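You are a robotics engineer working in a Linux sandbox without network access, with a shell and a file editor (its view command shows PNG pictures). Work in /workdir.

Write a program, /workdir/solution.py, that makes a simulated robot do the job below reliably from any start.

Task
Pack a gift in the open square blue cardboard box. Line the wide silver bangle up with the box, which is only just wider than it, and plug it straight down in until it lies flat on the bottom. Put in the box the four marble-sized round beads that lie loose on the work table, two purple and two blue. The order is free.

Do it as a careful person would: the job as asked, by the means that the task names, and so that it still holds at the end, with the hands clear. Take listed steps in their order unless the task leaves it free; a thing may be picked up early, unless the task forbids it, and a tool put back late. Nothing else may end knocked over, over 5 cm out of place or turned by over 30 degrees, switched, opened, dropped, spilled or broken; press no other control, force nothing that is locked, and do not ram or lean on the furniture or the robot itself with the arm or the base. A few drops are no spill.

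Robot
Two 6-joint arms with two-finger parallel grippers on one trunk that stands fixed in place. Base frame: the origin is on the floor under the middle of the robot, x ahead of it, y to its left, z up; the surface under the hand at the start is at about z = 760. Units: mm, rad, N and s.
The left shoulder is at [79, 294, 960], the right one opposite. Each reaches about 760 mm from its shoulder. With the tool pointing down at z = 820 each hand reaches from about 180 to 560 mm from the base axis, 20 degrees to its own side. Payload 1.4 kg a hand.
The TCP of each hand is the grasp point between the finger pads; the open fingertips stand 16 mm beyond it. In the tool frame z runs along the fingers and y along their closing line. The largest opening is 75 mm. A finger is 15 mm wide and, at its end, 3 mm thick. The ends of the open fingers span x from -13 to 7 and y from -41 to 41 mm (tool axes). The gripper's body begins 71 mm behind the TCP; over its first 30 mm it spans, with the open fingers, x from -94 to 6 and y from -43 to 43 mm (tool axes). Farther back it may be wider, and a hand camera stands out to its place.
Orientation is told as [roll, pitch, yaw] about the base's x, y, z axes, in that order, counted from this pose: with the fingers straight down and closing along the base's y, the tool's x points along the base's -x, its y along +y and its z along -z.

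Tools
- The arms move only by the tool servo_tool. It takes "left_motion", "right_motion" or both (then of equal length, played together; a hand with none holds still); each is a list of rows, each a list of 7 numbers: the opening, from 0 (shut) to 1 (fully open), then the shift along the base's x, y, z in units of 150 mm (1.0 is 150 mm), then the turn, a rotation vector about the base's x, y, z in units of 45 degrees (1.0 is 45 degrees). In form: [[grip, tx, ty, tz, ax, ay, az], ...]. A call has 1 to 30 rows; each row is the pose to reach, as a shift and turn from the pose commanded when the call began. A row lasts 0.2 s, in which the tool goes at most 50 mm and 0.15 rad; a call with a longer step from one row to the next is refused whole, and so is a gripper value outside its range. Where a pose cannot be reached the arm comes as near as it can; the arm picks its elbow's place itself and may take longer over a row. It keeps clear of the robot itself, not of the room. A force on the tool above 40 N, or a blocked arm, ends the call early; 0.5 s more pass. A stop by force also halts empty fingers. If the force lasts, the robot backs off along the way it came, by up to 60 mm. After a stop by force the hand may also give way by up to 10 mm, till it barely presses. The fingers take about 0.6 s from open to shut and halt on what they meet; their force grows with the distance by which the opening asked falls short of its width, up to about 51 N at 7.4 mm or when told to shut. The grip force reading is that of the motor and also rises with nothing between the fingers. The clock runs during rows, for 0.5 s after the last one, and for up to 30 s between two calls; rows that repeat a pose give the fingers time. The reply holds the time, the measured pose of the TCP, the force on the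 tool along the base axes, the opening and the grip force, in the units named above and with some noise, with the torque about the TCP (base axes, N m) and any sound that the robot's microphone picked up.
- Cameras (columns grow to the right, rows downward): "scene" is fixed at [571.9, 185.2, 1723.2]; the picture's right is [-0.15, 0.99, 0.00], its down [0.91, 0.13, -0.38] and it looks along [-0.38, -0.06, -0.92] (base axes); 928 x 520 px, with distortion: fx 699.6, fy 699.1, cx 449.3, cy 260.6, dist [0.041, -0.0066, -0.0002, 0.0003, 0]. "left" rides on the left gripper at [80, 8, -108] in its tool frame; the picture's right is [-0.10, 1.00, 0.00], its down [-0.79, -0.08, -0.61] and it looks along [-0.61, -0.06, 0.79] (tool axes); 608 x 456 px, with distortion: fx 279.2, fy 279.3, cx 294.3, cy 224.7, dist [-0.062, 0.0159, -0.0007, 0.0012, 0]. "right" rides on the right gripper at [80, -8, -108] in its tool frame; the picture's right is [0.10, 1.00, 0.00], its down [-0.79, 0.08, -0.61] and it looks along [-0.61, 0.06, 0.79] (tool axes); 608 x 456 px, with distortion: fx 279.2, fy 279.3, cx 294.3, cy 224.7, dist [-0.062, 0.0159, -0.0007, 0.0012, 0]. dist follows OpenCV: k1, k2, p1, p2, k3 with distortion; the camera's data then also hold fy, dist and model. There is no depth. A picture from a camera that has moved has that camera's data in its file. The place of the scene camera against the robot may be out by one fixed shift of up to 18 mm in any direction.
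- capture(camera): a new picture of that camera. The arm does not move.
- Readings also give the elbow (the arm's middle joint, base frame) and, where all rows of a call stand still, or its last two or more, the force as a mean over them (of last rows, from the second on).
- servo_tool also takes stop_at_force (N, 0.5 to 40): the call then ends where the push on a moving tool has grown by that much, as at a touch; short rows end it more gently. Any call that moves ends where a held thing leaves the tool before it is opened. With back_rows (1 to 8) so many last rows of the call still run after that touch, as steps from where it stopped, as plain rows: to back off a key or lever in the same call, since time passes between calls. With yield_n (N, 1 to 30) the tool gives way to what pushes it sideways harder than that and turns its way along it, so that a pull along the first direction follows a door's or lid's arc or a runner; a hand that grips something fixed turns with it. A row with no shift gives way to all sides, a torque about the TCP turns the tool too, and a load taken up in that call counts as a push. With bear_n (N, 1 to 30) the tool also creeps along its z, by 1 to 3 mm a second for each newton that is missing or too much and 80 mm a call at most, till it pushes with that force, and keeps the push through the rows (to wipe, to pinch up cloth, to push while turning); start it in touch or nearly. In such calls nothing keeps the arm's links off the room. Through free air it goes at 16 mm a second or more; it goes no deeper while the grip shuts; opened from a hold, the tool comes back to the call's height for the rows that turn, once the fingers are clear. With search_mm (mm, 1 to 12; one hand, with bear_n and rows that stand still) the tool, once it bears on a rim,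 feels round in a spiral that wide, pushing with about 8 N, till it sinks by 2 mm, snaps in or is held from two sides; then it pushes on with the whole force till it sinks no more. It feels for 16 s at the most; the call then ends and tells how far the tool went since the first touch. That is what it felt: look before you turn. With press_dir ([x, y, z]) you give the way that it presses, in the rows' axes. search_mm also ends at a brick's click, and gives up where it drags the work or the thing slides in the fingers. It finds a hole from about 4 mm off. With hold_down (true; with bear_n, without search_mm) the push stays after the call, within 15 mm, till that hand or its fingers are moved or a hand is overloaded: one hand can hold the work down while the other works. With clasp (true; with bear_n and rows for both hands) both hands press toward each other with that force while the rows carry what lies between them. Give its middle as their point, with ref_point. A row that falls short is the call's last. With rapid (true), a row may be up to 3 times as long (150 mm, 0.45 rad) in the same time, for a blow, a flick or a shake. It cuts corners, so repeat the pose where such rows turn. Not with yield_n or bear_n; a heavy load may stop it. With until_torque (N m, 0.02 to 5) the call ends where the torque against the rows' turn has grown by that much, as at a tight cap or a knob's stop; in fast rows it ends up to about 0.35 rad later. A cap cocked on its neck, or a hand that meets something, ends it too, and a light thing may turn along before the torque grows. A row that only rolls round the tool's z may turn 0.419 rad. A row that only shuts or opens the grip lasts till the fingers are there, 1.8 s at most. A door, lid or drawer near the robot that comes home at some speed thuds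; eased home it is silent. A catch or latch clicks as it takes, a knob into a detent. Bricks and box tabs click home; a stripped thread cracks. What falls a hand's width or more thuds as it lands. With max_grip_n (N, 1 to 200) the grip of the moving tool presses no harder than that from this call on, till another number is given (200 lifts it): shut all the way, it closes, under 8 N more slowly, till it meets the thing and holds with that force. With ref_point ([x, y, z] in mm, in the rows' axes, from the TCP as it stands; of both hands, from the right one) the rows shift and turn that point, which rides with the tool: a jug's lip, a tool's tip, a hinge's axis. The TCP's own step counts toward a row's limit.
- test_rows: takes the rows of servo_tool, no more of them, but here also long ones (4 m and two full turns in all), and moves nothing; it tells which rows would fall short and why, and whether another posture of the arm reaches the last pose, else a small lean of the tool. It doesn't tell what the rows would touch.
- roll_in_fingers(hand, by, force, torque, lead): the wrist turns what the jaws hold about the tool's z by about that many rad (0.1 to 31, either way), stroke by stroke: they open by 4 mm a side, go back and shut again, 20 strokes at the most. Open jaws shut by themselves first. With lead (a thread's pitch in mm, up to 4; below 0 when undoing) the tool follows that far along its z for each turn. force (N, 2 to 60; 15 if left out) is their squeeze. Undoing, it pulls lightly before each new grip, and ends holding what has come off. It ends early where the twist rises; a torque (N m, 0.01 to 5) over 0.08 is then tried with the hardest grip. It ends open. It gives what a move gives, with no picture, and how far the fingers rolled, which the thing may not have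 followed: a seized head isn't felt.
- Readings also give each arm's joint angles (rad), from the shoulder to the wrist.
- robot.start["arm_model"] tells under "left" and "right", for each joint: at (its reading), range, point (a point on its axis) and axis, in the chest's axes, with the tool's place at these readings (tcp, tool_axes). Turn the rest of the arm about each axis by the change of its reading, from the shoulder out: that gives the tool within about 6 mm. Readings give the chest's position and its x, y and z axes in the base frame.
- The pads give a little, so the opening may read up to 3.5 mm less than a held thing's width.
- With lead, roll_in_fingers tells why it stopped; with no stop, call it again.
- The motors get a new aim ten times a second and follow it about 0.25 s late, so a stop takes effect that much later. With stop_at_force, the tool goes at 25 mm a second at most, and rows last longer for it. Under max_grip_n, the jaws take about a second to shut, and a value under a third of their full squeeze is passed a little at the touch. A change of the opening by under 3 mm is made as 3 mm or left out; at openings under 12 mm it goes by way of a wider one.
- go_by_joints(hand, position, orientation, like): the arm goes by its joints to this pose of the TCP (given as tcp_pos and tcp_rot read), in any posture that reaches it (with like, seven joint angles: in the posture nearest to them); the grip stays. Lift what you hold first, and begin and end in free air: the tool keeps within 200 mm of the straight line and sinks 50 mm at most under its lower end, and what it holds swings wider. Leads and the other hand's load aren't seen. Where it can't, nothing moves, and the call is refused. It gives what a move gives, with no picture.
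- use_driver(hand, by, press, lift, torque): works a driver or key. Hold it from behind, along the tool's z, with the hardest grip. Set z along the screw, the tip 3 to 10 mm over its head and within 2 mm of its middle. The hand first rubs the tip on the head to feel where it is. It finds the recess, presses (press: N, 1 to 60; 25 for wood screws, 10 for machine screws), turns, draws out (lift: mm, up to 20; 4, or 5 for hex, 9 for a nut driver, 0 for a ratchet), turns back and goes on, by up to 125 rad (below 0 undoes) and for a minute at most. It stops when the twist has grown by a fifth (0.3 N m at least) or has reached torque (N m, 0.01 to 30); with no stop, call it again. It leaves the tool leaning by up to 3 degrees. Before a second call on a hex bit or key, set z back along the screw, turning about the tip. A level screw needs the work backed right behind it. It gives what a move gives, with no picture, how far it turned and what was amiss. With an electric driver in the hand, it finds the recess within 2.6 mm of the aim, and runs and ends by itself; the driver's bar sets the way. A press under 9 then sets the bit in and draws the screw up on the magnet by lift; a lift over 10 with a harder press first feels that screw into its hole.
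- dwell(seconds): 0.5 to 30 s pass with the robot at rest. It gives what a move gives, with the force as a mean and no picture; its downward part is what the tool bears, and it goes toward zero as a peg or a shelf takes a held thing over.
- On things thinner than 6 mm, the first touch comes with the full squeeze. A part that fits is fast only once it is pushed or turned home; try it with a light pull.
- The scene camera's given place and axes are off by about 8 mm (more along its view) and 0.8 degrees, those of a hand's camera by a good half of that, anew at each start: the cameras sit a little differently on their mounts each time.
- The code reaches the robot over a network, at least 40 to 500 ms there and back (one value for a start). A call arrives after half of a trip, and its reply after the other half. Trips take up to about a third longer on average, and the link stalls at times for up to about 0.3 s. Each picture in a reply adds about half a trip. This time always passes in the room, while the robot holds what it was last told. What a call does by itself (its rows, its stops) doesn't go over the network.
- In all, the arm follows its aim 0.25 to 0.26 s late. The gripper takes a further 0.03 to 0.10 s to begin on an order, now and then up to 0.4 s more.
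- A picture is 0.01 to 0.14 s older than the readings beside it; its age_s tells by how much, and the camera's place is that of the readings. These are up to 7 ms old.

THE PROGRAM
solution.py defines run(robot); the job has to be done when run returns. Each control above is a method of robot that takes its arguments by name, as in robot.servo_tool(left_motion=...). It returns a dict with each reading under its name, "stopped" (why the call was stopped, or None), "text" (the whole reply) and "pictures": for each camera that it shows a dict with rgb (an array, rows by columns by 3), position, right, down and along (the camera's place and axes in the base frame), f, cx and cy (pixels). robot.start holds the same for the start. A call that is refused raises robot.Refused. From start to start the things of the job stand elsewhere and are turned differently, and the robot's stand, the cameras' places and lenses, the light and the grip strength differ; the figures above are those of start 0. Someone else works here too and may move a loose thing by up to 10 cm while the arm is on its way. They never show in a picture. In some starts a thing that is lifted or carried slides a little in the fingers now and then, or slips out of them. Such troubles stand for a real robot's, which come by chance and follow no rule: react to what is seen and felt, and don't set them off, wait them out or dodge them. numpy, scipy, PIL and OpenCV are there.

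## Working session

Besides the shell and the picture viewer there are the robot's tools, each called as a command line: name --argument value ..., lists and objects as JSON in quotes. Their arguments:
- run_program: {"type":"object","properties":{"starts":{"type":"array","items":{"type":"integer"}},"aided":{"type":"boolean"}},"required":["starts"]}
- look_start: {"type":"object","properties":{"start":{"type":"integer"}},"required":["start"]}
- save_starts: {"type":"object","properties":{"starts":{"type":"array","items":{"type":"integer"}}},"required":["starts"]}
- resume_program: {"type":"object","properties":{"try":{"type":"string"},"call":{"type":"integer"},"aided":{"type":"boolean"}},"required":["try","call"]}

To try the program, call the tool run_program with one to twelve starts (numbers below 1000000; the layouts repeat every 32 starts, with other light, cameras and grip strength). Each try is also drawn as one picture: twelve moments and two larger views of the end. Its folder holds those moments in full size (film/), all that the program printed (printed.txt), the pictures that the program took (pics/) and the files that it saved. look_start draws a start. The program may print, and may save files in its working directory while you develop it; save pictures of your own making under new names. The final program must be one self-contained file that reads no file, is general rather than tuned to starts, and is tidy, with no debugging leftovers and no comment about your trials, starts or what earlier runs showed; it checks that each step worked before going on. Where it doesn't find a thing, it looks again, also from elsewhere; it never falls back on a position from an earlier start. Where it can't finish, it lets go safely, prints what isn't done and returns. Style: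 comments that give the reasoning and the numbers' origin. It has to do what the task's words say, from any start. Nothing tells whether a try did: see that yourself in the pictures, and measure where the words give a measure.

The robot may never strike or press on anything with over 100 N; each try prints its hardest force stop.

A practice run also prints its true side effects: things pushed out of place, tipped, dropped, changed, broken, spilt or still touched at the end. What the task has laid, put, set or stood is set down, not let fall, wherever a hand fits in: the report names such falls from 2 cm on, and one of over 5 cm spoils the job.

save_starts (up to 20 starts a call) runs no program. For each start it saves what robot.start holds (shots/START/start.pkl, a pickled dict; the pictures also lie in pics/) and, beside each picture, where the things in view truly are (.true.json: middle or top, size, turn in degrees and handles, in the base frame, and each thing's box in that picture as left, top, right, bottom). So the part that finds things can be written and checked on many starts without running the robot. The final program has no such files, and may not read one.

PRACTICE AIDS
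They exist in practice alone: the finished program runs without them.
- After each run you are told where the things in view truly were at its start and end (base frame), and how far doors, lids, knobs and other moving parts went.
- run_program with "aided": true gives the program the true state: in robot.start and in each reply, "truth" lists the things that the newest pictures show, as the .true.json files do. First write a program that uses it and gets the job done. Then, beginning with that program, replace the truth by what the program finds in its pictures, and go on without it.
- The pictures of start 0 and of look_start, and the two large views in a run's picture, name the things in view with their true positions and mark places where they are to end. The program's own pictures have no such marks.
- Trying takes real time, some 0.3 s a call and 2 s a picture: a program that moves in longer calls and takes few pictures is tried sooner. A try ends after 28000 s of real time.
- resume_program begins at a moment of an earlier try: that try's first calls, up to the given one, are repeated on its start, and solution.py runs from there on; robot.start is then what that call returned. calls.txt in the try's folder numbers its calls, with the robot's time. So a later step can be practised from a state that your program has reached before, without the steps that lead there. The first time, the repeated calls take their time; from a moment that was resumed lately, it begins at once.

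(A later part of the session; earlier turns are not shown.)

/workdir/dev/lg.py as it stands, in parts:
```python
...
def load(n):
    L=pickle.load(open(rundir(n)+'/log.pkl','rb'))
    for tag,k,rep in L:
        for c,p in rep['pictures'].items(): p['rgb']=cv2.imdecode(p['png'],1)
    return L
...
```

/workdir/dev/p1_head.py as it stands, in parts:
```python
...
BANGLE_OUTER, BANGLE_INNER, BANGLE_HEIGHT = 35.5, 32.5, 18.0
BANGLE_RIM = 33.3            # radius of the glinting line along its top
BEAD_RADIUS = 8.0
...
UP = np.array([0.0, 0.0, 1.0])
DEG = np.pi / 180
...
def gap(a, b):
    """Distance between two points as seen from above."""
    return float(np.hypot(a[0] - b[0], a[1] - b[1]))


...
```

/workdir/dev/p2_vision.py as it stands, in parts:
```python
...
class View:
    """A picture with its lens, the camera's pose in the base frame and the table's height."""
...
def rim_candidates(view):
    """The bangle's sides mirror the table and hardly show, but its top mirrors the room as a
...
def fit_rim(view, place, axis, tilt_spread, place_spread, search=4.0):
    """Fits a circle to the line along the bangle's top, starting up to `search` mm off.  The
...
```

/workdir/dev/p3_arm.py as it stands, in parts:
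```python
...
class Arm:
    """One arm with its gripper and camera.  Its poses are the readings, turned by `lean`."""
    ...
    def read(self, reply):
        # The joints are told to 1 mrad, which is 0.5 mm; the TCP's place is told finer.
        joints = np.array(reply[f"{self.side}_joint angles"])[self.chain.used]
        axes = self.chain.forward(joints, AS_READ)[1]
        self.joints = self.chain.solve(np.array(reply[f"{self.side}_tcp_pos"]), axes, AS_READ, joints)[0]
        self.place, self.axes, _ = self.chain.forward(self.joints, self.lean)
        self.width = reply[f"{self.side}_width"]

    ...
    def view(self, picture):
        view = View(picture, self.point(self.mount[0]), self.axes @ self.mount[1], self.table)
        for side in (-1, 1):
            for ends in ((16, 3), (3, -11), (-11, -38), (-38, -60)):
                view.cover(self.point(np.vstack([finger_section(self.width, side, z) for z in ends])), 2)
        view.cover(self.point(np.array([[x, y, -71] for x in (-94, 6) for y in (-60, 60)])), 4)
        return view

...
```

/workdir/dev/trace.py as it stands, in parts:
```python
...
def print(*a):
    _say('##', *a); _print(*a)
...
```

```bash
cd /workdir/dev; sed -i 's/BANGLE_RIM = 33.3/BANGLE_RIM = 33.0/' p1_head.py; cat > t10.py <<'E'
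import pickle,json,sys,time
exec(open('p1_head.py').read()+open('p2_vision.py').read()+open('p3_arm.py').read())
np.set_printoptions(precision=0,suppress=True,linewidth=220)
class Rb: pass
for i in range(16):
    s=pickle.load(open(f'../shots/{i}/start.pkl','rb')); rb=Rb(); rb.start=s; o=f'{i:2d} '
    for c in ['scene','left','right']:
        T=json.load(open(f'../shots/{i}/pics/000_scene.true.json'))['things']
        tr=[np.array(t['centre']) for t in T if 'bangle' in t['name']][0]
        v=View(s['pictures'][c]) if c=='scene' else Arm(rb,c).view(s['pictures'][c])
        o+=f'|{c[0]} '
        for p,sc in list(rim_candidates(v))[:2]:
            r=fit_rim(v,p,UP,(1 if c=='scene' else 4)*DEG,np.array([20,20,10.]))
            near=min(T,key=lambda t:gap(t['centre'],p))
            o+=f"{gap(p,tr):4.0f}:{sc:.2f}/{r.seen if r else 0:.2f} "+('' if gap(p,tr)<45 or sc<.3 else near['name'][-6:])+' '
    print(o)
E
python3 t10.py
```

```text
 0 |s    6:0.64/0.78   119:0.39/0.23 ft box |l    9:0.53/0.58   434:0.28/0.26  |r  354:0.30/0.78    32:0.26/0.24  
 1 |s   10:0.71/0.99   609:0.31/0.62 t bead |l   24:0.57/0.78   607:0.30/0.47  |r   31:0.40/0.57   229:0.18/0.12  
 2 |s   17:0.52/0.47   106:0.20/0.19  |l   25:0.49/0.60   353:0.29/0.29  |r   28:0.48/0.89   356:0.23/0.38  
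 3 |s   20:0.65/0.71   492:0.35/0.14 s bead |l  402:0.27/0.23    28:0.20/0.00  |r   18:0.36/0.41   368:0.21/0.46  
 4 |s   23:0.64/0.80   390:0.40/0.22 s bead |l    7:0.51/0.65   416:0.25/0.27  |r   37:0.55/0.56   397:0.32/0.28  blank 
 5 |s    5:0.54/0.67   371:0.37/0.29 handle |l   40:0.63/0.77    45:0.41/0.67  |r   13:0.63/0.78   276:0.21/0.33  
 6 |s   13:0.69/0.62   264:0.21/0.35  |l  359:0.32/0.45 t bead  207:0.21/0.24  |r  238:0.23/0.51   394:0.21/0.45  
 7 |s   14:0.53/0.67   484:0.37/0.28 pliers |l   12:0.47/0.62   363:0.34/0.51 e bead |r   23:0.48/0.75    32:0.30/0.33  
 8 |s   45:0.70/0.75   557:0.17/0.14  |l   11:0.58/0.64   484:0.25/0.34  |r   35:0.58/0.53   552:0.29/0.52  
 9 |s   21:0.59/0.81   385:0.39/0.29  block |l   40:0.35/0.46   401:0.29/0.28  |r    7:0.35/0.33   220:0.21/0.47  
10 |s   11:0.73/0.84   485:0.38/0.33 s bead |l   22:0.60/0.67   360:0.30/0.37  |r   19:0.58/0.80   349:0.28/0.62  
11 |s   19:0.54/0.59   591:0.37/0.35 s bead |l   24:0.36/0.35   449:0.27/0.54  |r   36:0.57/0.67    61:0.38/0.73 bangle 
12 |s   27:0.65/0.87    47:0.29/0.62  |l   13:0.52/0.57   344:0.25/0.00  |r   11:0.37/0.50   547:0.28/0.40  
13 |s   12:0.67/0.75   395:0.38/0.28 t bead |l   33:0.50/0.53   501:0.31/0.53  blank |r   43:0.46/0.38    16:0.29/0.81  
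14 |s   29:0.68/0.76   600:0.40/0.24 s bead |l  383:0.24/0.00   348:0.24/0.31  |r   38:0.50/0.29   118:0.20/0.42  
15 |s   11:0.60/0.68   228:0.41/0.15 bangle |l    9:0.54/0.57   436:0.26/0.34  |r   13:0.50/0.66   291:0.18/0.40  
```

```bash
cd /workdir/dev; wc -l *.py; cat p1_head.py
```

```text
   19 a1.py
   12 a2.py
   41 base.py
   19 e1.py
   32 e2.py
   25 e3.py
   18 j1.py
   11 j2.py
   25 kin0.py
   14 lg.py
   68 p1_head.py
  451 p2_vision.py
  216 p3_arm.py
   38 show.py
   16 summ.py
   17 t1.py
   16 t10.py
   14 t2.py
   21 t3.py
   18 t4.py
   44 t5.py
   14 t6.py
   13 t7.py
   12 t8.py
   18 t9.py
    6 tr.py
   77 trace.py
   66 vis0.py
   56 x1.py
   42 x2.py
   50 x3.py
 1489 total
"""Pack the gift box: plug the bangle in, then set the four beads down inside it.

The arms' readings are off by millimetres and degrees, so they only bring a hand near a thing.
The last stretch is steered by that hand's own camera, which sees the thing and the fingertips
together.  Units are mm, rad and N; "base" and "tool" are the frames of the robot's description.
"""
from collections import namedtuple

import cv2
import numpy as np
from scipy.ndimage import gaussian_filter1d, map_coordinates
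from scipy.optimize import least_squares
from scipy.spatial.transform import Rotation

# The things' sizes.
TABLE_Z = 760.0
BOX_HALF, BOX_HEIGHT, BOX_FLOOR = 39.7, 26.0, 4.0
BANGLE_OUTER, BANGLE_INNER, BANGLE_HEIGHT = 35.5, 32.5, 18.0
BANGLE_RIM = 33.0            # radius of the glinting line along its top
BEAD_RADIUS = 8.0
BEAD_COUNT = 4

# The gripper, in tool axes.  A finger is a right triangle: its edge on the camera's side runs
# straight along z, and the corner at the end of that edge is what the camera sees as the tip.
OPENING = 75.0
TIP_X, TIP_Z, TIP_WIDTH, TIP_THICKNESS = 7.0, 16.0, 11.6, 3.0
FINGER_FLARE = 0.87          # how much wider a finger gets for each mm from its tip
TOOL_DOWN = np.diag([-1.0, 1.0, -1.0])

# Where loose things are looked for: all that the arms reach over the table.
WORK_X, WORK_Y = (200.0, 680.0), (-600.0, 600.0)

UP = np.array([0.0, 0.0, 1.0])
DEG = np.pi / 180


def turn(vector):
    """Rotation matrix of a rotation vector."""
    return cv2.Rodrigues(np.asarray(vector, float))[0]


def turn_vector(matrix):
    return Rotation.from_matrix(matrix).as_rotvec()


def nearest_rotation(matrix):
    """Axes are reported with few decimals; this makes them orthonormal again."""
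    u, _, v = np.linalg.svd(np.asarray(matrix, float))
    return u @ v


def unit(vector):
    return vector / np.linalg.norm(vector, axis=-1, keepdims=True)


def gap(a, b):
    """Distance between two points as seen from above."""
    return float(np.hypot(a[0] - b[0], a[1] - b[1]))


def wrap(angle):
    return (angle + np.pi) % (2 * np.pi) - np.pi


def in_work_area(point):
    return WORK_X[0] < point[0] < WORK_X[1] and WORK_Y[0] < point[1] < WORK_Y[1]
```

```bash
cd /workdir/dev; cat p2_vision.py
```

```text
# ---------------------------------------------------------------------------------- pictures

def camera_axes(picture):
    return nearest_rotation(np.array([picture["right"], picture["down"], picture["along"]]).T)


GAMMA = 2.2


def chroma(rgb):
    """(log blue/red, log green/red): colour without brightness, so shadows drop out.
    The 4 grey levels that are added calm the grain in dark places."""
    log = np.log(rgb + 4.0)
    return np.stack([log[..., 2] - log[..., 0], log[..., 1] - log[..., 0]], -1)


class View:
    """A picture with its lens, the camera's pose in the base frame and the table's height."""

    def __init__(self, picture, place=None, axes=None, table=TABLE_Z):
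        self.image = np.asarray(picture["rgb"], np.float32)
        self.light = (self.image / 255) ** GAMMA          # a lens mixes light, not grey levels
        self.covered = np.zeros(self.image.shape[:2], np.uint8)
        self.place = np.array(picture["position"] if place is None else place, float)
        self.axes = camera_axes(picture) if axes is None else axes
        self.table = table
        self.focal = np.array([picture["f"], picture.get("fy", picture["f"])], float)
        self.centre = np.array([picture["cx"], picture["cy"]], float)
        self.dist = np.array(picture.get("dist", np.zeros(5)), float)
        self.size = np.array(self.image.shape[1::-1])
        self.table_tint = self._table_tint()
        self.tint = chroma(cv2.GaussianBlur(self.image, (0, 0), 0.8)) - self.table_tint

    def _table_tint(self):
        """The table fills most of the work area, so its colour serves as the white balance.
        The darker half of the samples is left out: that is where the gripper is."""
        grid = np.mgrid[300:620:8, -450:450:8].reshape(2, -1).T
        pixels = self.pixel(np.c_[grid, np.full(len(grid), self.table)])
        pixels = pixels[self.shows(pixels)]
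        colours = self.sample(pixels) if len(pixels) > 50 else self.image[::8, ::8].reshape(-1, 3)
        light = colours.sum(1)
        return np.median(chroma(colours[light >= np.median(light)]), 0)

    def lens(self, points):
        """Pixels of points given in the camera's axes (OpenCV's distortion model)."""
        depth = np.maximum(points[..., 2], 1e-3)
        x, y = np.clip(points[..., 0] / depth, -2, 2), np.clip(points[..., 1] / depth, -2, 2)
        k1, k2, p1, p2, k3 = self.dist
        r2 = x * x + y * y
        radial = 1 + r2 * (k1 + r2 * (k2 + r2 * k3))
        return np.stack([x * radial + 2 * p1 * x * y + p2 * (r2 + 2 * x * x),
                         y * radial + p1 * (r2 + 2 * y * y) + 2 * p2 * x * y], -1) * self.focal + self.centre

    def pixel(self, points):
        return self.lens((np.asarray(points, float) - self.place) @ self.axes)

    def rays(self, pixels):
        """Unit directions in the base frame."""
        matrix = np.array([[self.focal[0], 0, self.centre[0]], [0, self.focal[1], self.centre[1]], [0, 0, 1]])
        flat = cv2.undistortPointsIter(np.asarray(pixels, float).reshape(-1, 1, 2), matrix, self.dist,
                                       None, None, (cv2.TERM_CRITERIA_COUNT, 20, 0))[:, 0]
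        return unit(np.c_[flat, np.ones(len(flat))]) @ self.axes.T

    def on_level(self, pixel, height):
        """Where a pixel's ray meets the level `height` over the table; None if it never does."""
        ray = self.rays(pixel)[0]
        if ray[2] > -0.1:
            return None
        return self.place + ray * (self.table + height - self.place[2]) / ray[2]

    def shows(self, pixels, margin=3):
        """Which pixels are in the picture and not covered by the hand or by what it holds."""
        column, row = np.moveaxis(np.clip(np.round(pixels), 0, self.size - 1).astype(int), -1, 0)
        return np.all((pixels >= margin) & (pixels <= self.size - 1 - margin), -1) & (self.covered[row, column] == 0)

    def cover(self, points, margin):
        """Marks the convex hull of these points, and `margin` pixels round it, as covered."""
        hull = cv2.convexHull(np.round(self.pixel(points)).astype(np.int32))
        cv2.fillConvexPoly(self.covered, hull, 1)
        cv2.polylines(self.covered, [hull], True, 1, 2 * margin + 1)

    def sample(self, pixels, image=None):
        image = self.image if image is None else image
        where = [pixels[..., 1], pixels[..., 0]]
        if image.ndim == 2:
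            return map_coordinates(image, where, order=1, mode="nearest")
        return np.stack([map_coordinates(image[..., c], where, order=1, mode="nearest")
                         for c in range(image.shape[2])], -1)

    def scale(self, point):
        """Pixels per mm at a point."""
        return self.focal[0] / max((point - self.place) @ self.axes[:, 2], 1.0)


# Colours against the table's: the box is bluer and greener; both kinds of bead are far bluer
# than green, which neither the box (about +0.3) nor the grey gripper (+0.15) is.
def is_teal(tint):
    return (tint[..., 0] > 0.42) & (tint[..., 1] > 0.26) & (tint[..., 0] - tint[..., 1] < 0.48)


def is_bead_coloured(tint):
    return tint[..., 0] - tint[..., 1] > 0.52


def is_plain(tint):
    """Table, its shadows, or bare metal: on the way from the table's beige to grey."""
    return (np.abs(tint[..., 0] - 0.05) < 0.28) & (np.abs(tint[..., 1] - 0.42 * tint[..., 0]) < 0.08)


def is_not_blue(tint):
    return tint[..., 0] < 0.2


def blobs(mask, smallest):
    """(centre, area, pixels) of each connected patch of a mask."""
    count, labels, stats, centres = cv2.connectedComponentsWithStats(mask.astype(np.uint8))
    for i in range(1, count):
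        x, y, width, height, area = stats[i]
        if area >= smallest:
            rows, columns = np.nonzero(labels[y:y + height, x:x + width] == i)
            yield centres[i], area, np.c_[columns + x, rows + y]


def robust(miss):
    """Residuals whose squares give Cauchy's loss, so that stray points hardly count."""
    return np.sign(miss) * np.sqrt(np.log1p(miss ** 2))


def box_edge(view, inside, outside):
    """The rim is much bluer than the table.  The walls' foot hardly is, as the table's own
    light falls on it, but it is far darker than a shadow."""
    bluer = chroma(inside)[..., 0] - chroma(outside)[..., 0]
    darker = (outside[..., 0] + 4) / (inside[..., 0] + 4)
    return is_not_blue(chroma(outside) - view.table_tint) & ((bluer > 0.35) | (bluer > 0.06) & (darker > 1.8))


def bead_edge(view, inside, outside):
    return is_bead_coloured(chroma(inside) - view.table_tint) & ~is_bead_coloured(chroma(outside) - view.table_tint)


def finger_edge(view, inside, outside):
    return outside.mean(-1) > 1.3 * inside.mean(-1) + 5


def trace_outline(view, pixels, outward, reach, is_edge):
    """Looks up to `reach` pixels to both sides of a guessed outline for the true one.

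    The outline is where the light is half way between that of its two sides; blur does not
    shift that point.  Returns the outline's pixels, and which of them are good."""
    step, side = 0.25, 8                                  # the sides are judged 2 px off
    offsets = np.arange(-reach - 3, reach + 3 + step / 2, step)
    light = gaussian_filter1d(view.sample(pixels[:, None] + outward[:, None] * offsets[:, None], view.light), 1, axis=1)
    colours = 255 * light ** (1 / GAMMA)
    fits = is_edge(view, colours[:, 4:-4 - 2 * side], colours[:, 4 + 2 * side:-4])
    jump = np.linalg.norm(colours[:, 8 + side:-side] - colours[:, side:-8 - side], axis=2) * fits
    found, good = pixels.copy(), np.zeros(len(pixels), bool)
    for i in np.nonzero(jump.max(1) > 0)[0]:
        j = int(np.argmax(jump[i])) + 4 + side
        inner = light[i, j - side - 2:j - side + 1].mean(0)
        outer = light[i, j + side + 2:j + side + 5].mean(0)
        share = (light[i, j - side:j + side + 1] - outer) @ (inner - outer) / np.sum((inner - outer) ** 2)
        crossings = np.nonzero((share[:-1] >= 0.5) & (share[1:] < 0.5))[0]
        if len(crossings) == 1:
            k = crossings[0]
            found[i] += outward[i] * (offsets[j - side + k] + step * (share[k] - 0.5) / (share[k] - share[k + 1]))
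            good[i] = True
    return found, good & view.shows(found)


# A finger's outline as its hand's camera sees it: down the outer edge, across the end, and up
# the far edge of the gripping face.  Tool axes; y counts from the gripping face outward.
FINGER_OUTLINE = np.array([[7.6, 18.2, -38], [7.4, 12.5, -24], [7.3, 7.5, -11.4], [7.1, 5.05, 3], [7, 2.9, 16],
                           [7, 0, 16], [-4.6, 0, 16], [-21.8, 0.2, -4], [-38, 1.5, -22]])


def finger_outline(width):
    """Points about 2 mm apart along both fingers' outlines, the way that the outline runs at
    each, and the side (+1 or -1) of the finger."""
    points, ways, sides = [], [], []
    for side in (-1, 1):
        corners = (FINGER_OUTLINE + [0, width / 2, 0]) * [1, side, 1]
        for a, b in zip(corners, corners[1:]):
            count = max(2, int(np.linalg.norm(b - a) / 2))
            points.append(a + np.outer((np.arange(count) + 1) / (count + 1), b - a))
            ways.append(np.tile(unit(b - a), (count, 1)))
            sides += [side] * count
    return np.vstack(points), np.vstack(ways), np.array(sides)


def fit_mount(picture, width, place, axes):
    """Where a hand's camera really sits in its tool frame, from the outline of the fingers.
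    `place` and `axes` are its nominal mount.  Returns the mount and the share of the outline
    that was seen."""
    view = View(picture)
    view.place, view.axes = place, axes
    points, ways, sides = finger_outline(width)
    pixels = view.pixel(points)
    along = unit(view.pixel(points + ways) - pixels)
    normals = along[:, ::-1] * [1, -1] * -sides[:, None]
    # First the shift, within 12 mm, that best lays the outline on dark-to-light edges.
    shifts = np.mgrid[-12:12.1:1, -12:12.1:1, -12:12.1:3].reshape(3, -1).T @ axes.T
    trial = view.pixel(points[::2] - shifts[:, None])
    grey = cv2.GaussianBlur(np.log(view.image.mean(2) + 8), (0, 0), 1.2)
    rise = view.sample(trial + 2 * normals[::2], grey) - view.sample(trial - 2 * normals[::2], grey)
    x = np.r_[shifts[np.argmax(np.tanh(rise / 0.4).sum(1))], 0, 0, 0]

    def outline(x):
        return view.lens((points - place - x[:3]) @ turn(x[3:]) @ axes)

    for reach in (4, 2, 1):
        found, good = trace_outline(view, outline(x), normals, reach, finger_edge)

        def misfit(x):
            miss = np.sum((outline(x) - found) * normals, 1)[good]
            return np.r_[robust(miss / (0.25 * reach)) / 3, x[:3] / 4, x[3:] / (0.3 * DEG)]

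        x = least_squares(misfit, x, x_scale=[1] * 3 + [0.005] * 3, method="lm").x
    close = good & (np.abs(np.sum((outline(x) - found) * normals, 1)) < 0.6)
    return place + x[:3], turn(x[3:]) @ axes, min(close[sides > 0].mean(), close[sides < 0].mean())


# A box: the middle of its underside, its axes, and how many pixels of its outline were seen.
Box = namedtuple("Box", "place axes seen")
BOX_CORNERS = np.array([[x * BOX_HALF, y * BOX_HALF, z] for z in (0, BOX_HEIGHT)
                        for x, y in ((-1, -1), (1, -1), (1, 1), (-1, 1))])


def box_outline(view, place, axes):
    """Points along the box's outline (in its own axes), their pixels and outward normals."""
    corners = view.pixel(BOX_CORNERS @ axes.T + place)
    hull = cv2.convexHull(corners.astype(np.float32), returnPoints=False)[:, 0]
    points, normals = [np.zeros((0, 3))], [np.zeros((0, 2))]
    for a, b in zip(hull, np.roll(hull, -1)):
        along = corners[b] - corners[a]
        length = np.linalg.norm(along)
        if 8 < length < 1000:
            share = np.linspace(3 / length, 1 - 3 / length, int(length / 2))[:, None]
            normal = np.array([along[1], -along[0]]) / length
            points.append(BOX_CORNERS[a] * (1 - share) + BOX_CORNERS[b] * share)
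            normals.append(np.tile(normal * np.sign(normal @ (corners[a] - corners.mean(0))), (len(share), 1)))
    points = np.vstack(points)
    return points, view.pixel(points @ axes.T + place), np.vstack(normals)


def fit_box(view, place, axes, tilt_spread, height_spread, search=8.0, least_seen=0.5):
    """Fits the box's outline, starting up to `search` mm off.  The spreads tell how far it may
    seem to lean and to be off the table, which is how far the camera's pose may be wrong."""
    first = max(3.0, search * view.scale(place))
    for reach in (first, max(3.0, first / 2), 3.0, 1.5, 1.5):
        points, pixels, normals = box_outline(view, place, axes)
        found, good = trace_outline(view, pixels, normals, round(reach), box_edge)
        if good.sum() < 20:
            return None
        noise = max(0.25, reach / 6)

        def misfit(x):
            new_place, new_axes = place + x[3:], turn(x[:3]) @ axes
            miss = np.sum((view.pixel(points[good] @ new_axes.T + new_place) - found[good]) * normals[good], 1)
            # Neighbouring points err alike, so about twelve of them count as one measurement.
            return np.r_[robust(miss / noise) / 3.5, new_axes[:2, 2] / tilt_spread,
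                         (new_place[2] - view.table) / height_spread, x[3:] / 50]

        x = least_squares(misfit, np.zeros(6), x_scale=[0.01] * 3 + [1] * 3, method="lm").x
        place, axes = place + x[3:], turn(x[:3]) @ axes
    miss = np.sum((view.pixel(points @ axes.T + place) - found) * normals, 1)
    close = good & (np.abs(miss) < 1.0)
    # Edges that face all ways pin the box down; one or two alone would not.
    spread = np.linalg.eigvalsh(np.cov(normals[close].T))[0] if close.sum() > 10 else 0.0
    seen = close.sum() / max(view.shows(found).sum(), 1)
    if close.mean() < 0.3 or seen < least_seen or spread < 0.04:
        return None
    return Box(place, axes, seen)


def find_box(view, tilt_spread, height_spread):
    """The box anywhere in the picture, or None."""
    mask = cv2.morphologyEx(is_teal(view.tint).astype(np.uint8), cv2.MORPH_OPEN, np.ones((3, 3)))
    mask = cv2.morphologyEx(mask, cv2.MORPH_CLOSE, np.ones((7, 7)))
    for centre, area, pixels in sorted(blobs(mask, 200), key=lambda blob: -blob[1])[:3]:
        middle = view.on_level(centre, BOX_HEIGHT / 2)
        if middle is None or not in_work_area(middle) or area < 0.2 * (2 * BOX_HALF * view.scale(middle)) ** 2:
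            continue
        place = middle - UP * BOX_HEIGHT / 2
        # Start from the turn whose outline reaches as far as the patch does in all directions.
        ways = np.array([np.cos(np.arange(24) * 15 * DEG), np.sin(np.arange(24) * 15 * DEG)])
        extent = (pixels @ ways).max(0)
        turns = [turn(UP * yaw) for yaw in np.arange(0, 90, 5) * DEG]
        turns.sort(key=lambda axes: np.abs((view.pixel(BOX_CORNERS @ axes.T + place) @ ways).max(0) - extent).sum())
        for axes in turns[:6:5]:
            box = fit_box(view, place, axes, tilt_spread, height_spread, 12.0)
            if box:
                return box
    return None


# A bead: its middle as the table's height gives it, and as its size in the picture gives it.
Bead = namedtuple("Bead", "place by_size seen")


def fit_bead(view, centre, distance):
    """Fits a ball's outline, which is a cone of rays.  Returns its axis, the distance that the
    cone's width gives, and the share of the outline that was seen."""
    axis, sine = view.rays(centre)[0], BEAD_RADIUS / distance
    angles = np.arange(48) * np.pi / 24
    for reach in (max(2, round(0.4 * sine * view.focal[0])), 2, 1):
        across = unit(np.cross(axis, view.axes[:, 1]))
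        cone = axis * np.sqrt(1 - sine ** 2) + sine * (np.outer(np.cos(angles), across)
                                                       + np.outer(np.sin(angles), np.cross(axis, across)))
        pixels = view.pixel(view.place + cone)
        found, good = trace_outline(view, pixels, unit(pixels - pixels.mean(0)), reach, bead_edge)
        if good.sum() < 14:
            return None
        rays, weight = view.rays(found), good.astype(float)
        for _ in range(6):
            # On the cone, ray . axis / cos(half angle) = 1: linear in the scaled axis.
            scaled = np.linalg.lstsq(rays * weight[:, None], weight, rcond=None)[0]
            axis, half = unit(scaled), np.arccos(np.clip(1 / np.linalg.norm(scaled), 0.9, 1))
            miss = (np.arccos(np.clip(rays @ axis, -1, 1)) - half) * view.focal[0]
            weight = good / np.sqrt(1 + (miss / 0.3) ** 4)
        sine = max(np.sin(half), 1e-3)
    return axis, BEAD_RADIUS / sine, np.mean(good & (np.abs(miss) < 0.6))


def find_beads(view, height=BEAD_RADIUS, least_seen=0.6):
    """All blue or purple balls of the beads' size whose middles are `height` over the table."""
    mask = cv2.morphologyEx(is_bead_coloured(view.tint).astype(np.uint8), cv2.MORPH_CLOSE, np.ones((3, 3)))
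    beads = []
    for centre, area, pixels in blobs(mask, 20):
        place = view.on_level(centre, height)
        if place is None or not in_work_area(place):
            continue
        radius = BEAD_RADIUS * view.scale(place)
        count = area / (np.pi * radius ** 2)
        if not 0.3 < count < 5:
            continue
        # Beads that touch make one patch: try its parts too.
        starts = [centre]
        for parts in range(2, min(BEAD_COUNT, int(count + 1.7)) + 1):
            starts += list(split(pixels, parts))
        for start in starts:
            fit = fit_bead(view, start, np.linalg.norm(place - view.place))
            if fit is None or fit[2] < least_seen or fit[0][2] > -0.1:
                continue
            axis, distance, seen = fit
            on_table = (view.table + height - view.place[2]) / axis[2]
            # The other beads on the bench are half this size.
            if 0.75 < distance / on_table < 1.3:
                bead = Bead(view.place + axis * on_table, view.place + axis * distance, seen)
                if all(gap(bead.place, other.place) > BEAD_RADIUS for other in beads):
                    beads.append(bead)
    return beads


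def split(pixels, parts):
    """Middles of `parts` compact pieces of a patch (k-means from far-apart seeds)."""
    seeds = [pixels[np.argmax(np.linalg.norm(pixels - pixels.mean(0), axis=1))]]
    while len(seeds) < parts:
        seeds.append(pixels[np.argmax(np.min([np.linalg.norm(pixels - s, axis=1) for s in seeds], 0))])
    seeds = np.array(seeds, float)
    for _ in range(6):
        owner = np.argmin(np.linalg.norm(pixels[:, None] - seeds, axis=2), 1)
        seeds = np.array([pixels[owner == k].mean(0) if (owner == k).any() else seeds[k] for k in range(parts)])
    return seeds


# The bangle: the middle of its top rim, its axis, and the share of the rim that was seen.
Ring = namedtuple("Ring", "place axis seen")


def circle(place, axis, radius, count=120):
    angles = np.arange(count) * 2 * np.pi / count
    first = unit(np.cross(axis, [0.0, 1.0, 0.0]))
    return place + radius * (np.outer(np.cos(angles), first) + np.outer(np.sin(angles), np.cross(axis, first)))


def rim_candidates(view):
    """The bangle's sides mirror the table and hardly show, but its top mirrors the room as a
    thin light or dark line.  In a map of the level of that top, this looks for circles along
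    which such a line runs.  Each line counts the same however strong it is, so that clutter
    with a few hard edges loses against a faint whole circle."""
    grid = np.stack(np.mgrid[WORK_X[0] - 40:WORK_X[1] + 40, WORK_Y[0] - 40:WORK_Y[1] + 40], -1)
    pixels = view.pixel(np.dstack([grid, np.full(grid.shape[:2], view.table + BANGLE_HEIGHT)]))
    grey = np.log(view.image.mean(2) + 12)
    level = cv2.remap(grey, pixels.astype(np.float32), None, cv2.INTER_LINEAR, borderMode=cv2.BORDER_REPLICATE)
    level = cv2.GaussianBlur(level, (0, 0), 1.3)
    xx, yy, xy = (cv2.Sobel(level, -1, dx, dy, ksize=3) / 4 for dx, dy in ((0, 2), (2, 0), (1, 1)))
    # The line's direction as a doubled angle, the same for light and dark lines.
    plain = cv2.erode(is_plain(view.tint).astype(np.uint8), np.ones((5, 5)))
    usable = view.shows(pixels) * cv2.remap(plain, pixels.astype(np.float32), None, cv2.INTER_NEAREST)
    gain = np.sign(xx + yy) * usable / (np.hypot(xx - yy, 2 * xy) + 0.008)
    cosine, sine = ((xx - yy) * gain).astype(np.float32), (2 * xy * gain).astype(np.float32)
    kx, ky = np.mgrid[-42:43, -42:43]
    doubled = 2 * np.arctan2(ky, kx)
    score = np.zeros(level.shape, np.float32)
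    for radius in BANGLE_RIM + np.array([-2.0, 0.0, 2.0]):    # the camera's height is uncertain
        band = np.exp(-0.5 * ((np.hypot(kx, ky) - radius) / 1.3) ** 2)
        band /= band.sum()
        score = np.maximum(score, cv2.filter2D(cosine, -1, band * np.cos(doubled), borderType=cv2.BORDER_CONSTANT)
                           + cv2.filter2D(sine, -1, band * np.sin(doubled), borderType=cv2.BORDER_CONSTANT))
    for _ in range(3):
        i, j = np.unravel_index(np.argmax(score), score.shape)
        yield np.r_[grid[i, j], view.table + BANGLE_HEIGHT], float(score[i, j])
        score[max(0, i - 25):i + 25, max(0, j - 25):j + 25] = 0


def fit_rim(view, place, axis, tilt_spread, place_spread, search=4.0):
    """Fits a circle to the line along the bangle's top, starting up to `search` mm off.  The
    spreads (place_spread: per base axis) tell how far the start is to be trusted."""
    grey = np.log(view.image.mean(2) + 12)
    start_place, start_axis = place, axis
    scale = view.scale(place)
    width = max(1.0, 1.0 * scale)                         # half the line's width, in pixels
    for reach in (search * scale, 2.0 * scale, 1.5 * scale, 1.5 * scale):
        pixels = view.pixel(circle(place, axis, BANGLE_RIM))
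        along = unit(np.roll(pixels, 1, 0) - np.roll(pixels, -1, 0))
        normals = along[:, ::-1] * [1, -1]
        offsets = np.arange(-reach - 4 * width, reach + 4 * width, 0.25)
        profile = view.sample(pixels[:, None] + normals[:, None] * offsets[:, None], grey)
        # How far a place stands out from both its sides: a line does, a mere edge does not.
        shift = int(round(2 * width / 0.25))
        smooth = gaussian_filter1d(profile, 1.0 * width, axis=1)
        rise, fall = smooth - np.roll(smooth, shift, 1), smooth - np.roll(smooth, -shift, 1)
        line = np.minimum(np.abs(rise), np.abs(fall)) * (rise * fall > 0)
        line = gaussian_filter1d(line ** 2, 2.5 * width, axis=1) * (np.abs(offsets) <= reach)
        good = (line.max(1) > 0.03 ** 2) & view.shows(pixels)
        found = pixels + normals * offsets[np.argmax(line, 1)][:, None]
        if good.sum() < 25:
            return None
        noise = max(0.5, reach / 5)

        def miss_of(x):
            ring = (circle(place, axis, BANGLE_RIM) - place) @ turn([x[3], x[4], 0]).T + place + x[:3]
            return np.sum((view.pixel(ring) - found) * normals, 1)

        def misfit(x):
            return np.r_[robust(miss_of(x)[good] / noise) / 2.5, (place + x[:3] - start_place) / place_spread,
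                         (turn([x[3], x[4], 0]) @ axis - start_axis) / tilt_spread]

        x = least_squares(misfit, np.zeros(5), x_scale=[1, 1, 1, 0.02, 0.02], method="lm").x
        seen = np.mean(good & (np.abs(miss_of(x)) < max(0.8, 0.6 * scale)))
        place, axis = place + x[:3], turn([x[3], x[4], 0]) @ axis
    return Ring(place, axis, seen)


def find_bangle(view, tilt_spread, height_spread):
    """The bangle where it lies flat in the work area, or None."""
    rings = [fit_rim(view, place, UP, tilt_spread, np.array([20, 20, height_spread]))
             for place, score in rim_candidates(view) if score > 0.15 and in_work_area(place)]
    return max((ring for ring in rings if ring and ring.seen > 0.5), key=lambda ring: ring.seen, default=None)
```

```bash
cd /workdir/dev; cat p3_arm.py
```

```text
# -------------------------------------------------------------------------------------- arms

class Setback(Exception):
    """A step did not work out; the job goes on from a fresh look at the table."""


def hand_axes(heading, tilt):
    """Tool axes whose fingers lean by `tilt` toward `heading`; the closing line is level."""
    return turn(UP * heading) @ turn([0.0, -tilt, 0.0]) @ TOOL_DOWN


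def finger_section(width, side, z):
    """Corners of a finger's cross-section at `z` along the tool."""
    thickness = np.interp(z, FINGER_OUTLINE[:5, 2], FINGER_OUTLINE[:5, 1])
    far = TIP_X - TIP_WIDTH - FINGER_FLARE * (TIP_Z - z)
    return np.array([[x, side * (width / 2 + y), z]
                     for x, y in ((TIP_X, 0), (TIP_X, thickness), (far, TIP_THICKNESS), (far, 0))])


class Chain:
    """An arm's six joints, from the robot's own model of it."""

    def __init__(self, start, side):
        model = start["arm_model"][side]
        chest, frame = np.array(start["chest position"]), nearest_rotation(np.transpose(start["chest axes"]))
        self.used = np.any(model["axis"], axis=1)
        self.rest, self.limits = np.array(model["at"])[self.used], np.array(model["range"])[self.used]
        self.pivots = np.array(model["point"])[self.used] @ frame.T + chest
        self.hinges = unit(np.array(model["axis"])[self.used] @ frame.T)
        self.place = frame @ model["tcp"] + chest
        self.axes = frame @ nearest_rotation(np.transpose(model["tool_axes"]))

    def swing(self, joints):
        """How far the first joint has turned the arm's plane."""
        return turn(self.hinges[0] * (joints[0] - self.rest[0]))

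    def forward(self, joints, lean):
        """The tool's place, axes and Jacobian.  `lean` is the turn from its axes as read to its
        true ones; that comes from the joints, so it swings with the arm's plane."""
        rotation, shift, hinges, pivots = np.eye(3), np.zeros(3), [], []
        for hinge, pivot, angle in zip(self.hinges, self.pivots, joints - self.rest):
            hinges.append(rotation @ hinge)
            pivots.append(rotation @ pivot + shift)
            rotation = rotation @ turn(hinge * angle)
            shift = pivots[-1] - rotation @ pivot
        place = rotation @ self.place + shift
        jacobian = np.hstack([np.cross(hinges, place - np.array(pivots)), hinges]).T
        return place, turn(self.swing(joints) @ lean) @ rotation @ self.axes, jacobian

    def solve(self, place, axes, lean, joints):
        """The joints for a pose, searched from `joints`, and the miss (1 rad counts as 200 mm)."""
        weights = np.repeat([1.0, 200.0], 3)
        for _ in range(25):
            now_place, now_axes, jacobian = self.forward(joints, lean)
            miss = np.r_[place - now_place, turn_vector(axes @ now_axes.T)] * weights
            if np.abs(miss).max() < 0.02:
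                break
            jacobian = jacobian * weights[:, None]
            step = np.linalg.solve(jacobian.T @ jacobian + 25 * np.eye(6), jacobian.T @ miss)
            joints = np.clip(joints + step * min(1.0, 0.4 / np.abs(step).max()), *self.limits.T)
        return joints, np.abs(miss).max()


AS_READ = np.zeros(3)
# Friction holds each joint until its command is about this far ahead (rad).
DEAD_BAND = np.array([3.0, 13.0, 8.0, 4.5, 4.5, 5.0]) / 1000
ROW_TIME, ROW_SHIFT, ROW_TURN, MOST_ROWS = 0.2, 150.0, 45 * DEG, 30


class Arm:
    """One arm with its gripper and camera.  Its poses are the readings, turned by `lean`."""

    def __init__(self, robot, side):
        self.robot, self.side = robot, side
        self.chain = Chain(robot.start, side)
        self.lean = AS_READ
        self.levelled = False
        self.table = TABLE_Z                 # the table's height by this arm's readings, where it last looked
        self.table_at_box = TABLE_Z
        self.droop = np.zeros(6)             # how far weight keeps each joint behind its command
        self.opening = OPENING               # as asked; `width` is as read
        self.read(robot.start)
        self.command = self.joints
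        picture = robot.start["pictures"][side]
        self.mount = self.nominal_mount = (self.axes.T @ (picture["position"] - self.place),
                                           self.axes.T @ camera_axes(picture))
        self.mount_fits = []
        self.refine_mount(picture)

    def read(self, reply):
        # The joints are told to 1 mrad, which is 0.5 mm; the TCP's place is told finer.
        joints = np.array(reply[f"{self.side}_joint angles"])[self.chain.used]
        axes = self.chain.forward(joints, AS_READ)[1]
        self.joints = self.chain.solve(np.array(reply[f"{self.side}_tcp_pos"]), axes, AS_READ, joints)[0]
        self.place, self.axes, _ = self.chain.forward(self.joints, self.lean)
        self.width = reply[f"{self.side}_width"]

    def point(self, in_tool):
        return in_tool @ self.axes.T + self.place

    def bearing(self, place):
        """The direction from the arm's first joint to a place."""
        return np.arctan2(*(place - self.chain.pivots[0])[1::-1])

    def can_reach(self, place, axes):
        """With 0.1 rad to spare in each joint, and the elbow short of its stretched pose."""
        joints = self.chain.rest.copy()
        joints[0] += self.chain.hinges[0, 2] * wrap(self.bearing(place) - self.bearing(self.chain.place))
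        joints, miss = self.chain.solve(place, axes, self.lean, joints)
        low, high = self.chain.limits.T
        return miss < 0.5 and np.all((joints > low + 0.1) & (joints < high - 0.1)) and joints[2] > 0.85

    def is_clear(self, place, axes):
        """Whether the robot itself leaves room for this pose."""
        row = self.row(self.joints, self.chain.solve(place, axes, self.lean, self.joints)[0])
        return f"{self.side} hand would fall short" not in self.robot.test_rows(**{f"{self.side}_motion": [row]})

    def row(self, begin, end):
        (place, axes, _), (new_place, new_axes, _) = (self.chain.forward(q, AS_READ) for q in (begin, end))
        return np.r_[self.opening / OPENING, (new_place - place) / ROW_SHIFT,
                     turn_vector(new_axes @ axes.T) / ROW_TURN].tolist()

    def path(self, place, axes, speed):
        """One pose a row along a straight line, eased in and out over two rows.  The hand's yaw
        counts from the arm's bearing, so that the wrist never takes the way past its end."""
        angles = [Rotation.from_matrix(a @ TOOL_DOWN).as_euler("xyz") for a in (self.axes, axes)]
        for each, where in zip(angles, (self.place, place)):
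            each[2] = wrap(each[2] - self.bearing(where))
        swing = abs(self.bearing(place) - self.bearing(self.place)) + np.linalg.norm(angles[1] - angles[0])
        count = np.ceil(max(np.linalg.norm(place - self.place) / (speed * ROW_TIME), swing / 0.12))
        steps = np.convolve(np.ones(int(np.clip(count, 1, MOST_ROWS - 2))), np.ones(3 if count > 2 else 2))
        for share in np.cumsum(steps) / steps.sum():
            where = self.place + share * (place - self.place)
            between = angles[0] + share * (angles[1] - angles[0]) + UP * self.bearing(where)
            yield where, Rotation.from_euler("xyz", between).as_matrix() @ TOOL_DOWN

    def move(self, place, axes, speed=200.0, **options):
        """Moves the TCP on a straight line.  Returns why the robot stopped early, or None.

        A joint that turns back first has to cross its dead band, worth up to 10 mm at the hand.
        So each joint's command is led by that band in the way that the joint is to go."""
        joints, lead, commands = self.joints, self.command - self.joints - self.droop, [self.command]
        for pose in self.path(place, axes, speed):
            previous, joints = joints, self.chain.solve(*pose, self.lean, joints)[0]
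            lead = np.clip(lead + 12 * (joints - previous), -DEAD_BAND, DEAD_BAND)
            commands.append(joints + self.droop + lead)
        stopped = self.send([self.row(self.command, command) for command in commands[1:]], **options)
        self.command, self.aim = commands[-1], joints
        if stopped:
            # A stop sets the command back to that point of its way which is nearest to the tool.
            way = np.concatenate([np.linspace(a, b, 5) for a, b in zip(commands, commands[1:])])
            self.command = min(way, key=lambda q: np.linalg.norm(self.chain.forward(q, AS_READ)[0] - self.place))
        return stopped

    def send(self, rows, **options):
        try:
            reply = self.robot.servo_tool(**{f"{self.side}_motion": rows}, **options)
        except self.robot.Refused as refusal:
            raise Setback(f"the {self.side} arm refused a move: {refusal}") from refusal
        self.read(reply)
        return reply["stopped"]

    def go(self, place, axes, speed=200.0, within=4.0):
        """Moves through free air, and on until the readings are `within` mm of the aim."""
        for _ in range(4):
            stopped = self.move(place, axes, speed)
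            if stopped:
                raise Setback(f"the {self.side} arm was stopped: {stopped}")
            miss = np.linalg.norm(self.place - place)
            # About 1 mm a way is chance; a larger miss is droop and would come again.
            self.droop = np.clip(self.droop + (0.7 if miss > 4 else 0.25) * (self.aim - self.joints), -0.04, 0.04)
            if miss < within:
                return
        if miss > 12:
            raise Setback(f"the {self.side} arm can't get to {place.round()}")

    def set_opening(self, opening, **options):
        self.opening = opening
        self.send([[opening / OPENING] + [0.0] * 6], **options)

    def refine_mount(self, picture):
        """Wide open fingers are the best ruler for the camera's mount; the median of a few
        pictures keeps a dark background in one of them from spoiling it."""
        place, axes = self.nominal_mount
        if self.width > OPENING - 2 and len(self.mount_fits) < 5:
            new_place, new_axes, seen = fit_mount(picture, self.width, place, axes)
            if seen > 0.5:
                self.mount_fits.append(np.r_[new_place - place, turn_vector(new_axes @ axes.T)])
                change = np.median(self.mount_fits, 0)
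                self.mount = place + change[:3], turn(change[3:]) @ axes

    def look(self):
        picture = self.robot.capture(camera=self.side)["pictures"][self.side]
        self.refine_mount(picture)
        return self.view(picture)

    def view(self, picture):
        view = View(picture, self.point(self.mount[0]), self.axes @ self.mount[1], self.table)
        for side in (-1, 1):
            for ends in ((16, 3), (3, -11), (-11, -38), (-38, -60)):
                view.cover(self.point(np.vstack([finger_section(self.width, side, z) for z in ends])), 2)
        view.cover(self.point(np.array([[x, y, -71] for x in (-94, 6) for y in (-60, 60)])), 4)
        return view

    def level_by(self, box):
        """The box stands flat, so whatever lean it shows is the error of this arm's readings.
        Takes that out, and returns the box as the arm now sees it."""
        change = turn(np.cross(box.axes[:, 2], UP))
        self.lean = self.lean + self.chain.swing(self.joints).T @ turn_vector(change)
        self.axes = self.chain.forward(self.joints, self.lean)[1]
        box = Box(self.place + change @ (box.place - self.place), change @ box.axes, box.seen)
        self.table = self.table_at_box = box.place[2]
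        self.levelled = True
        return box
```

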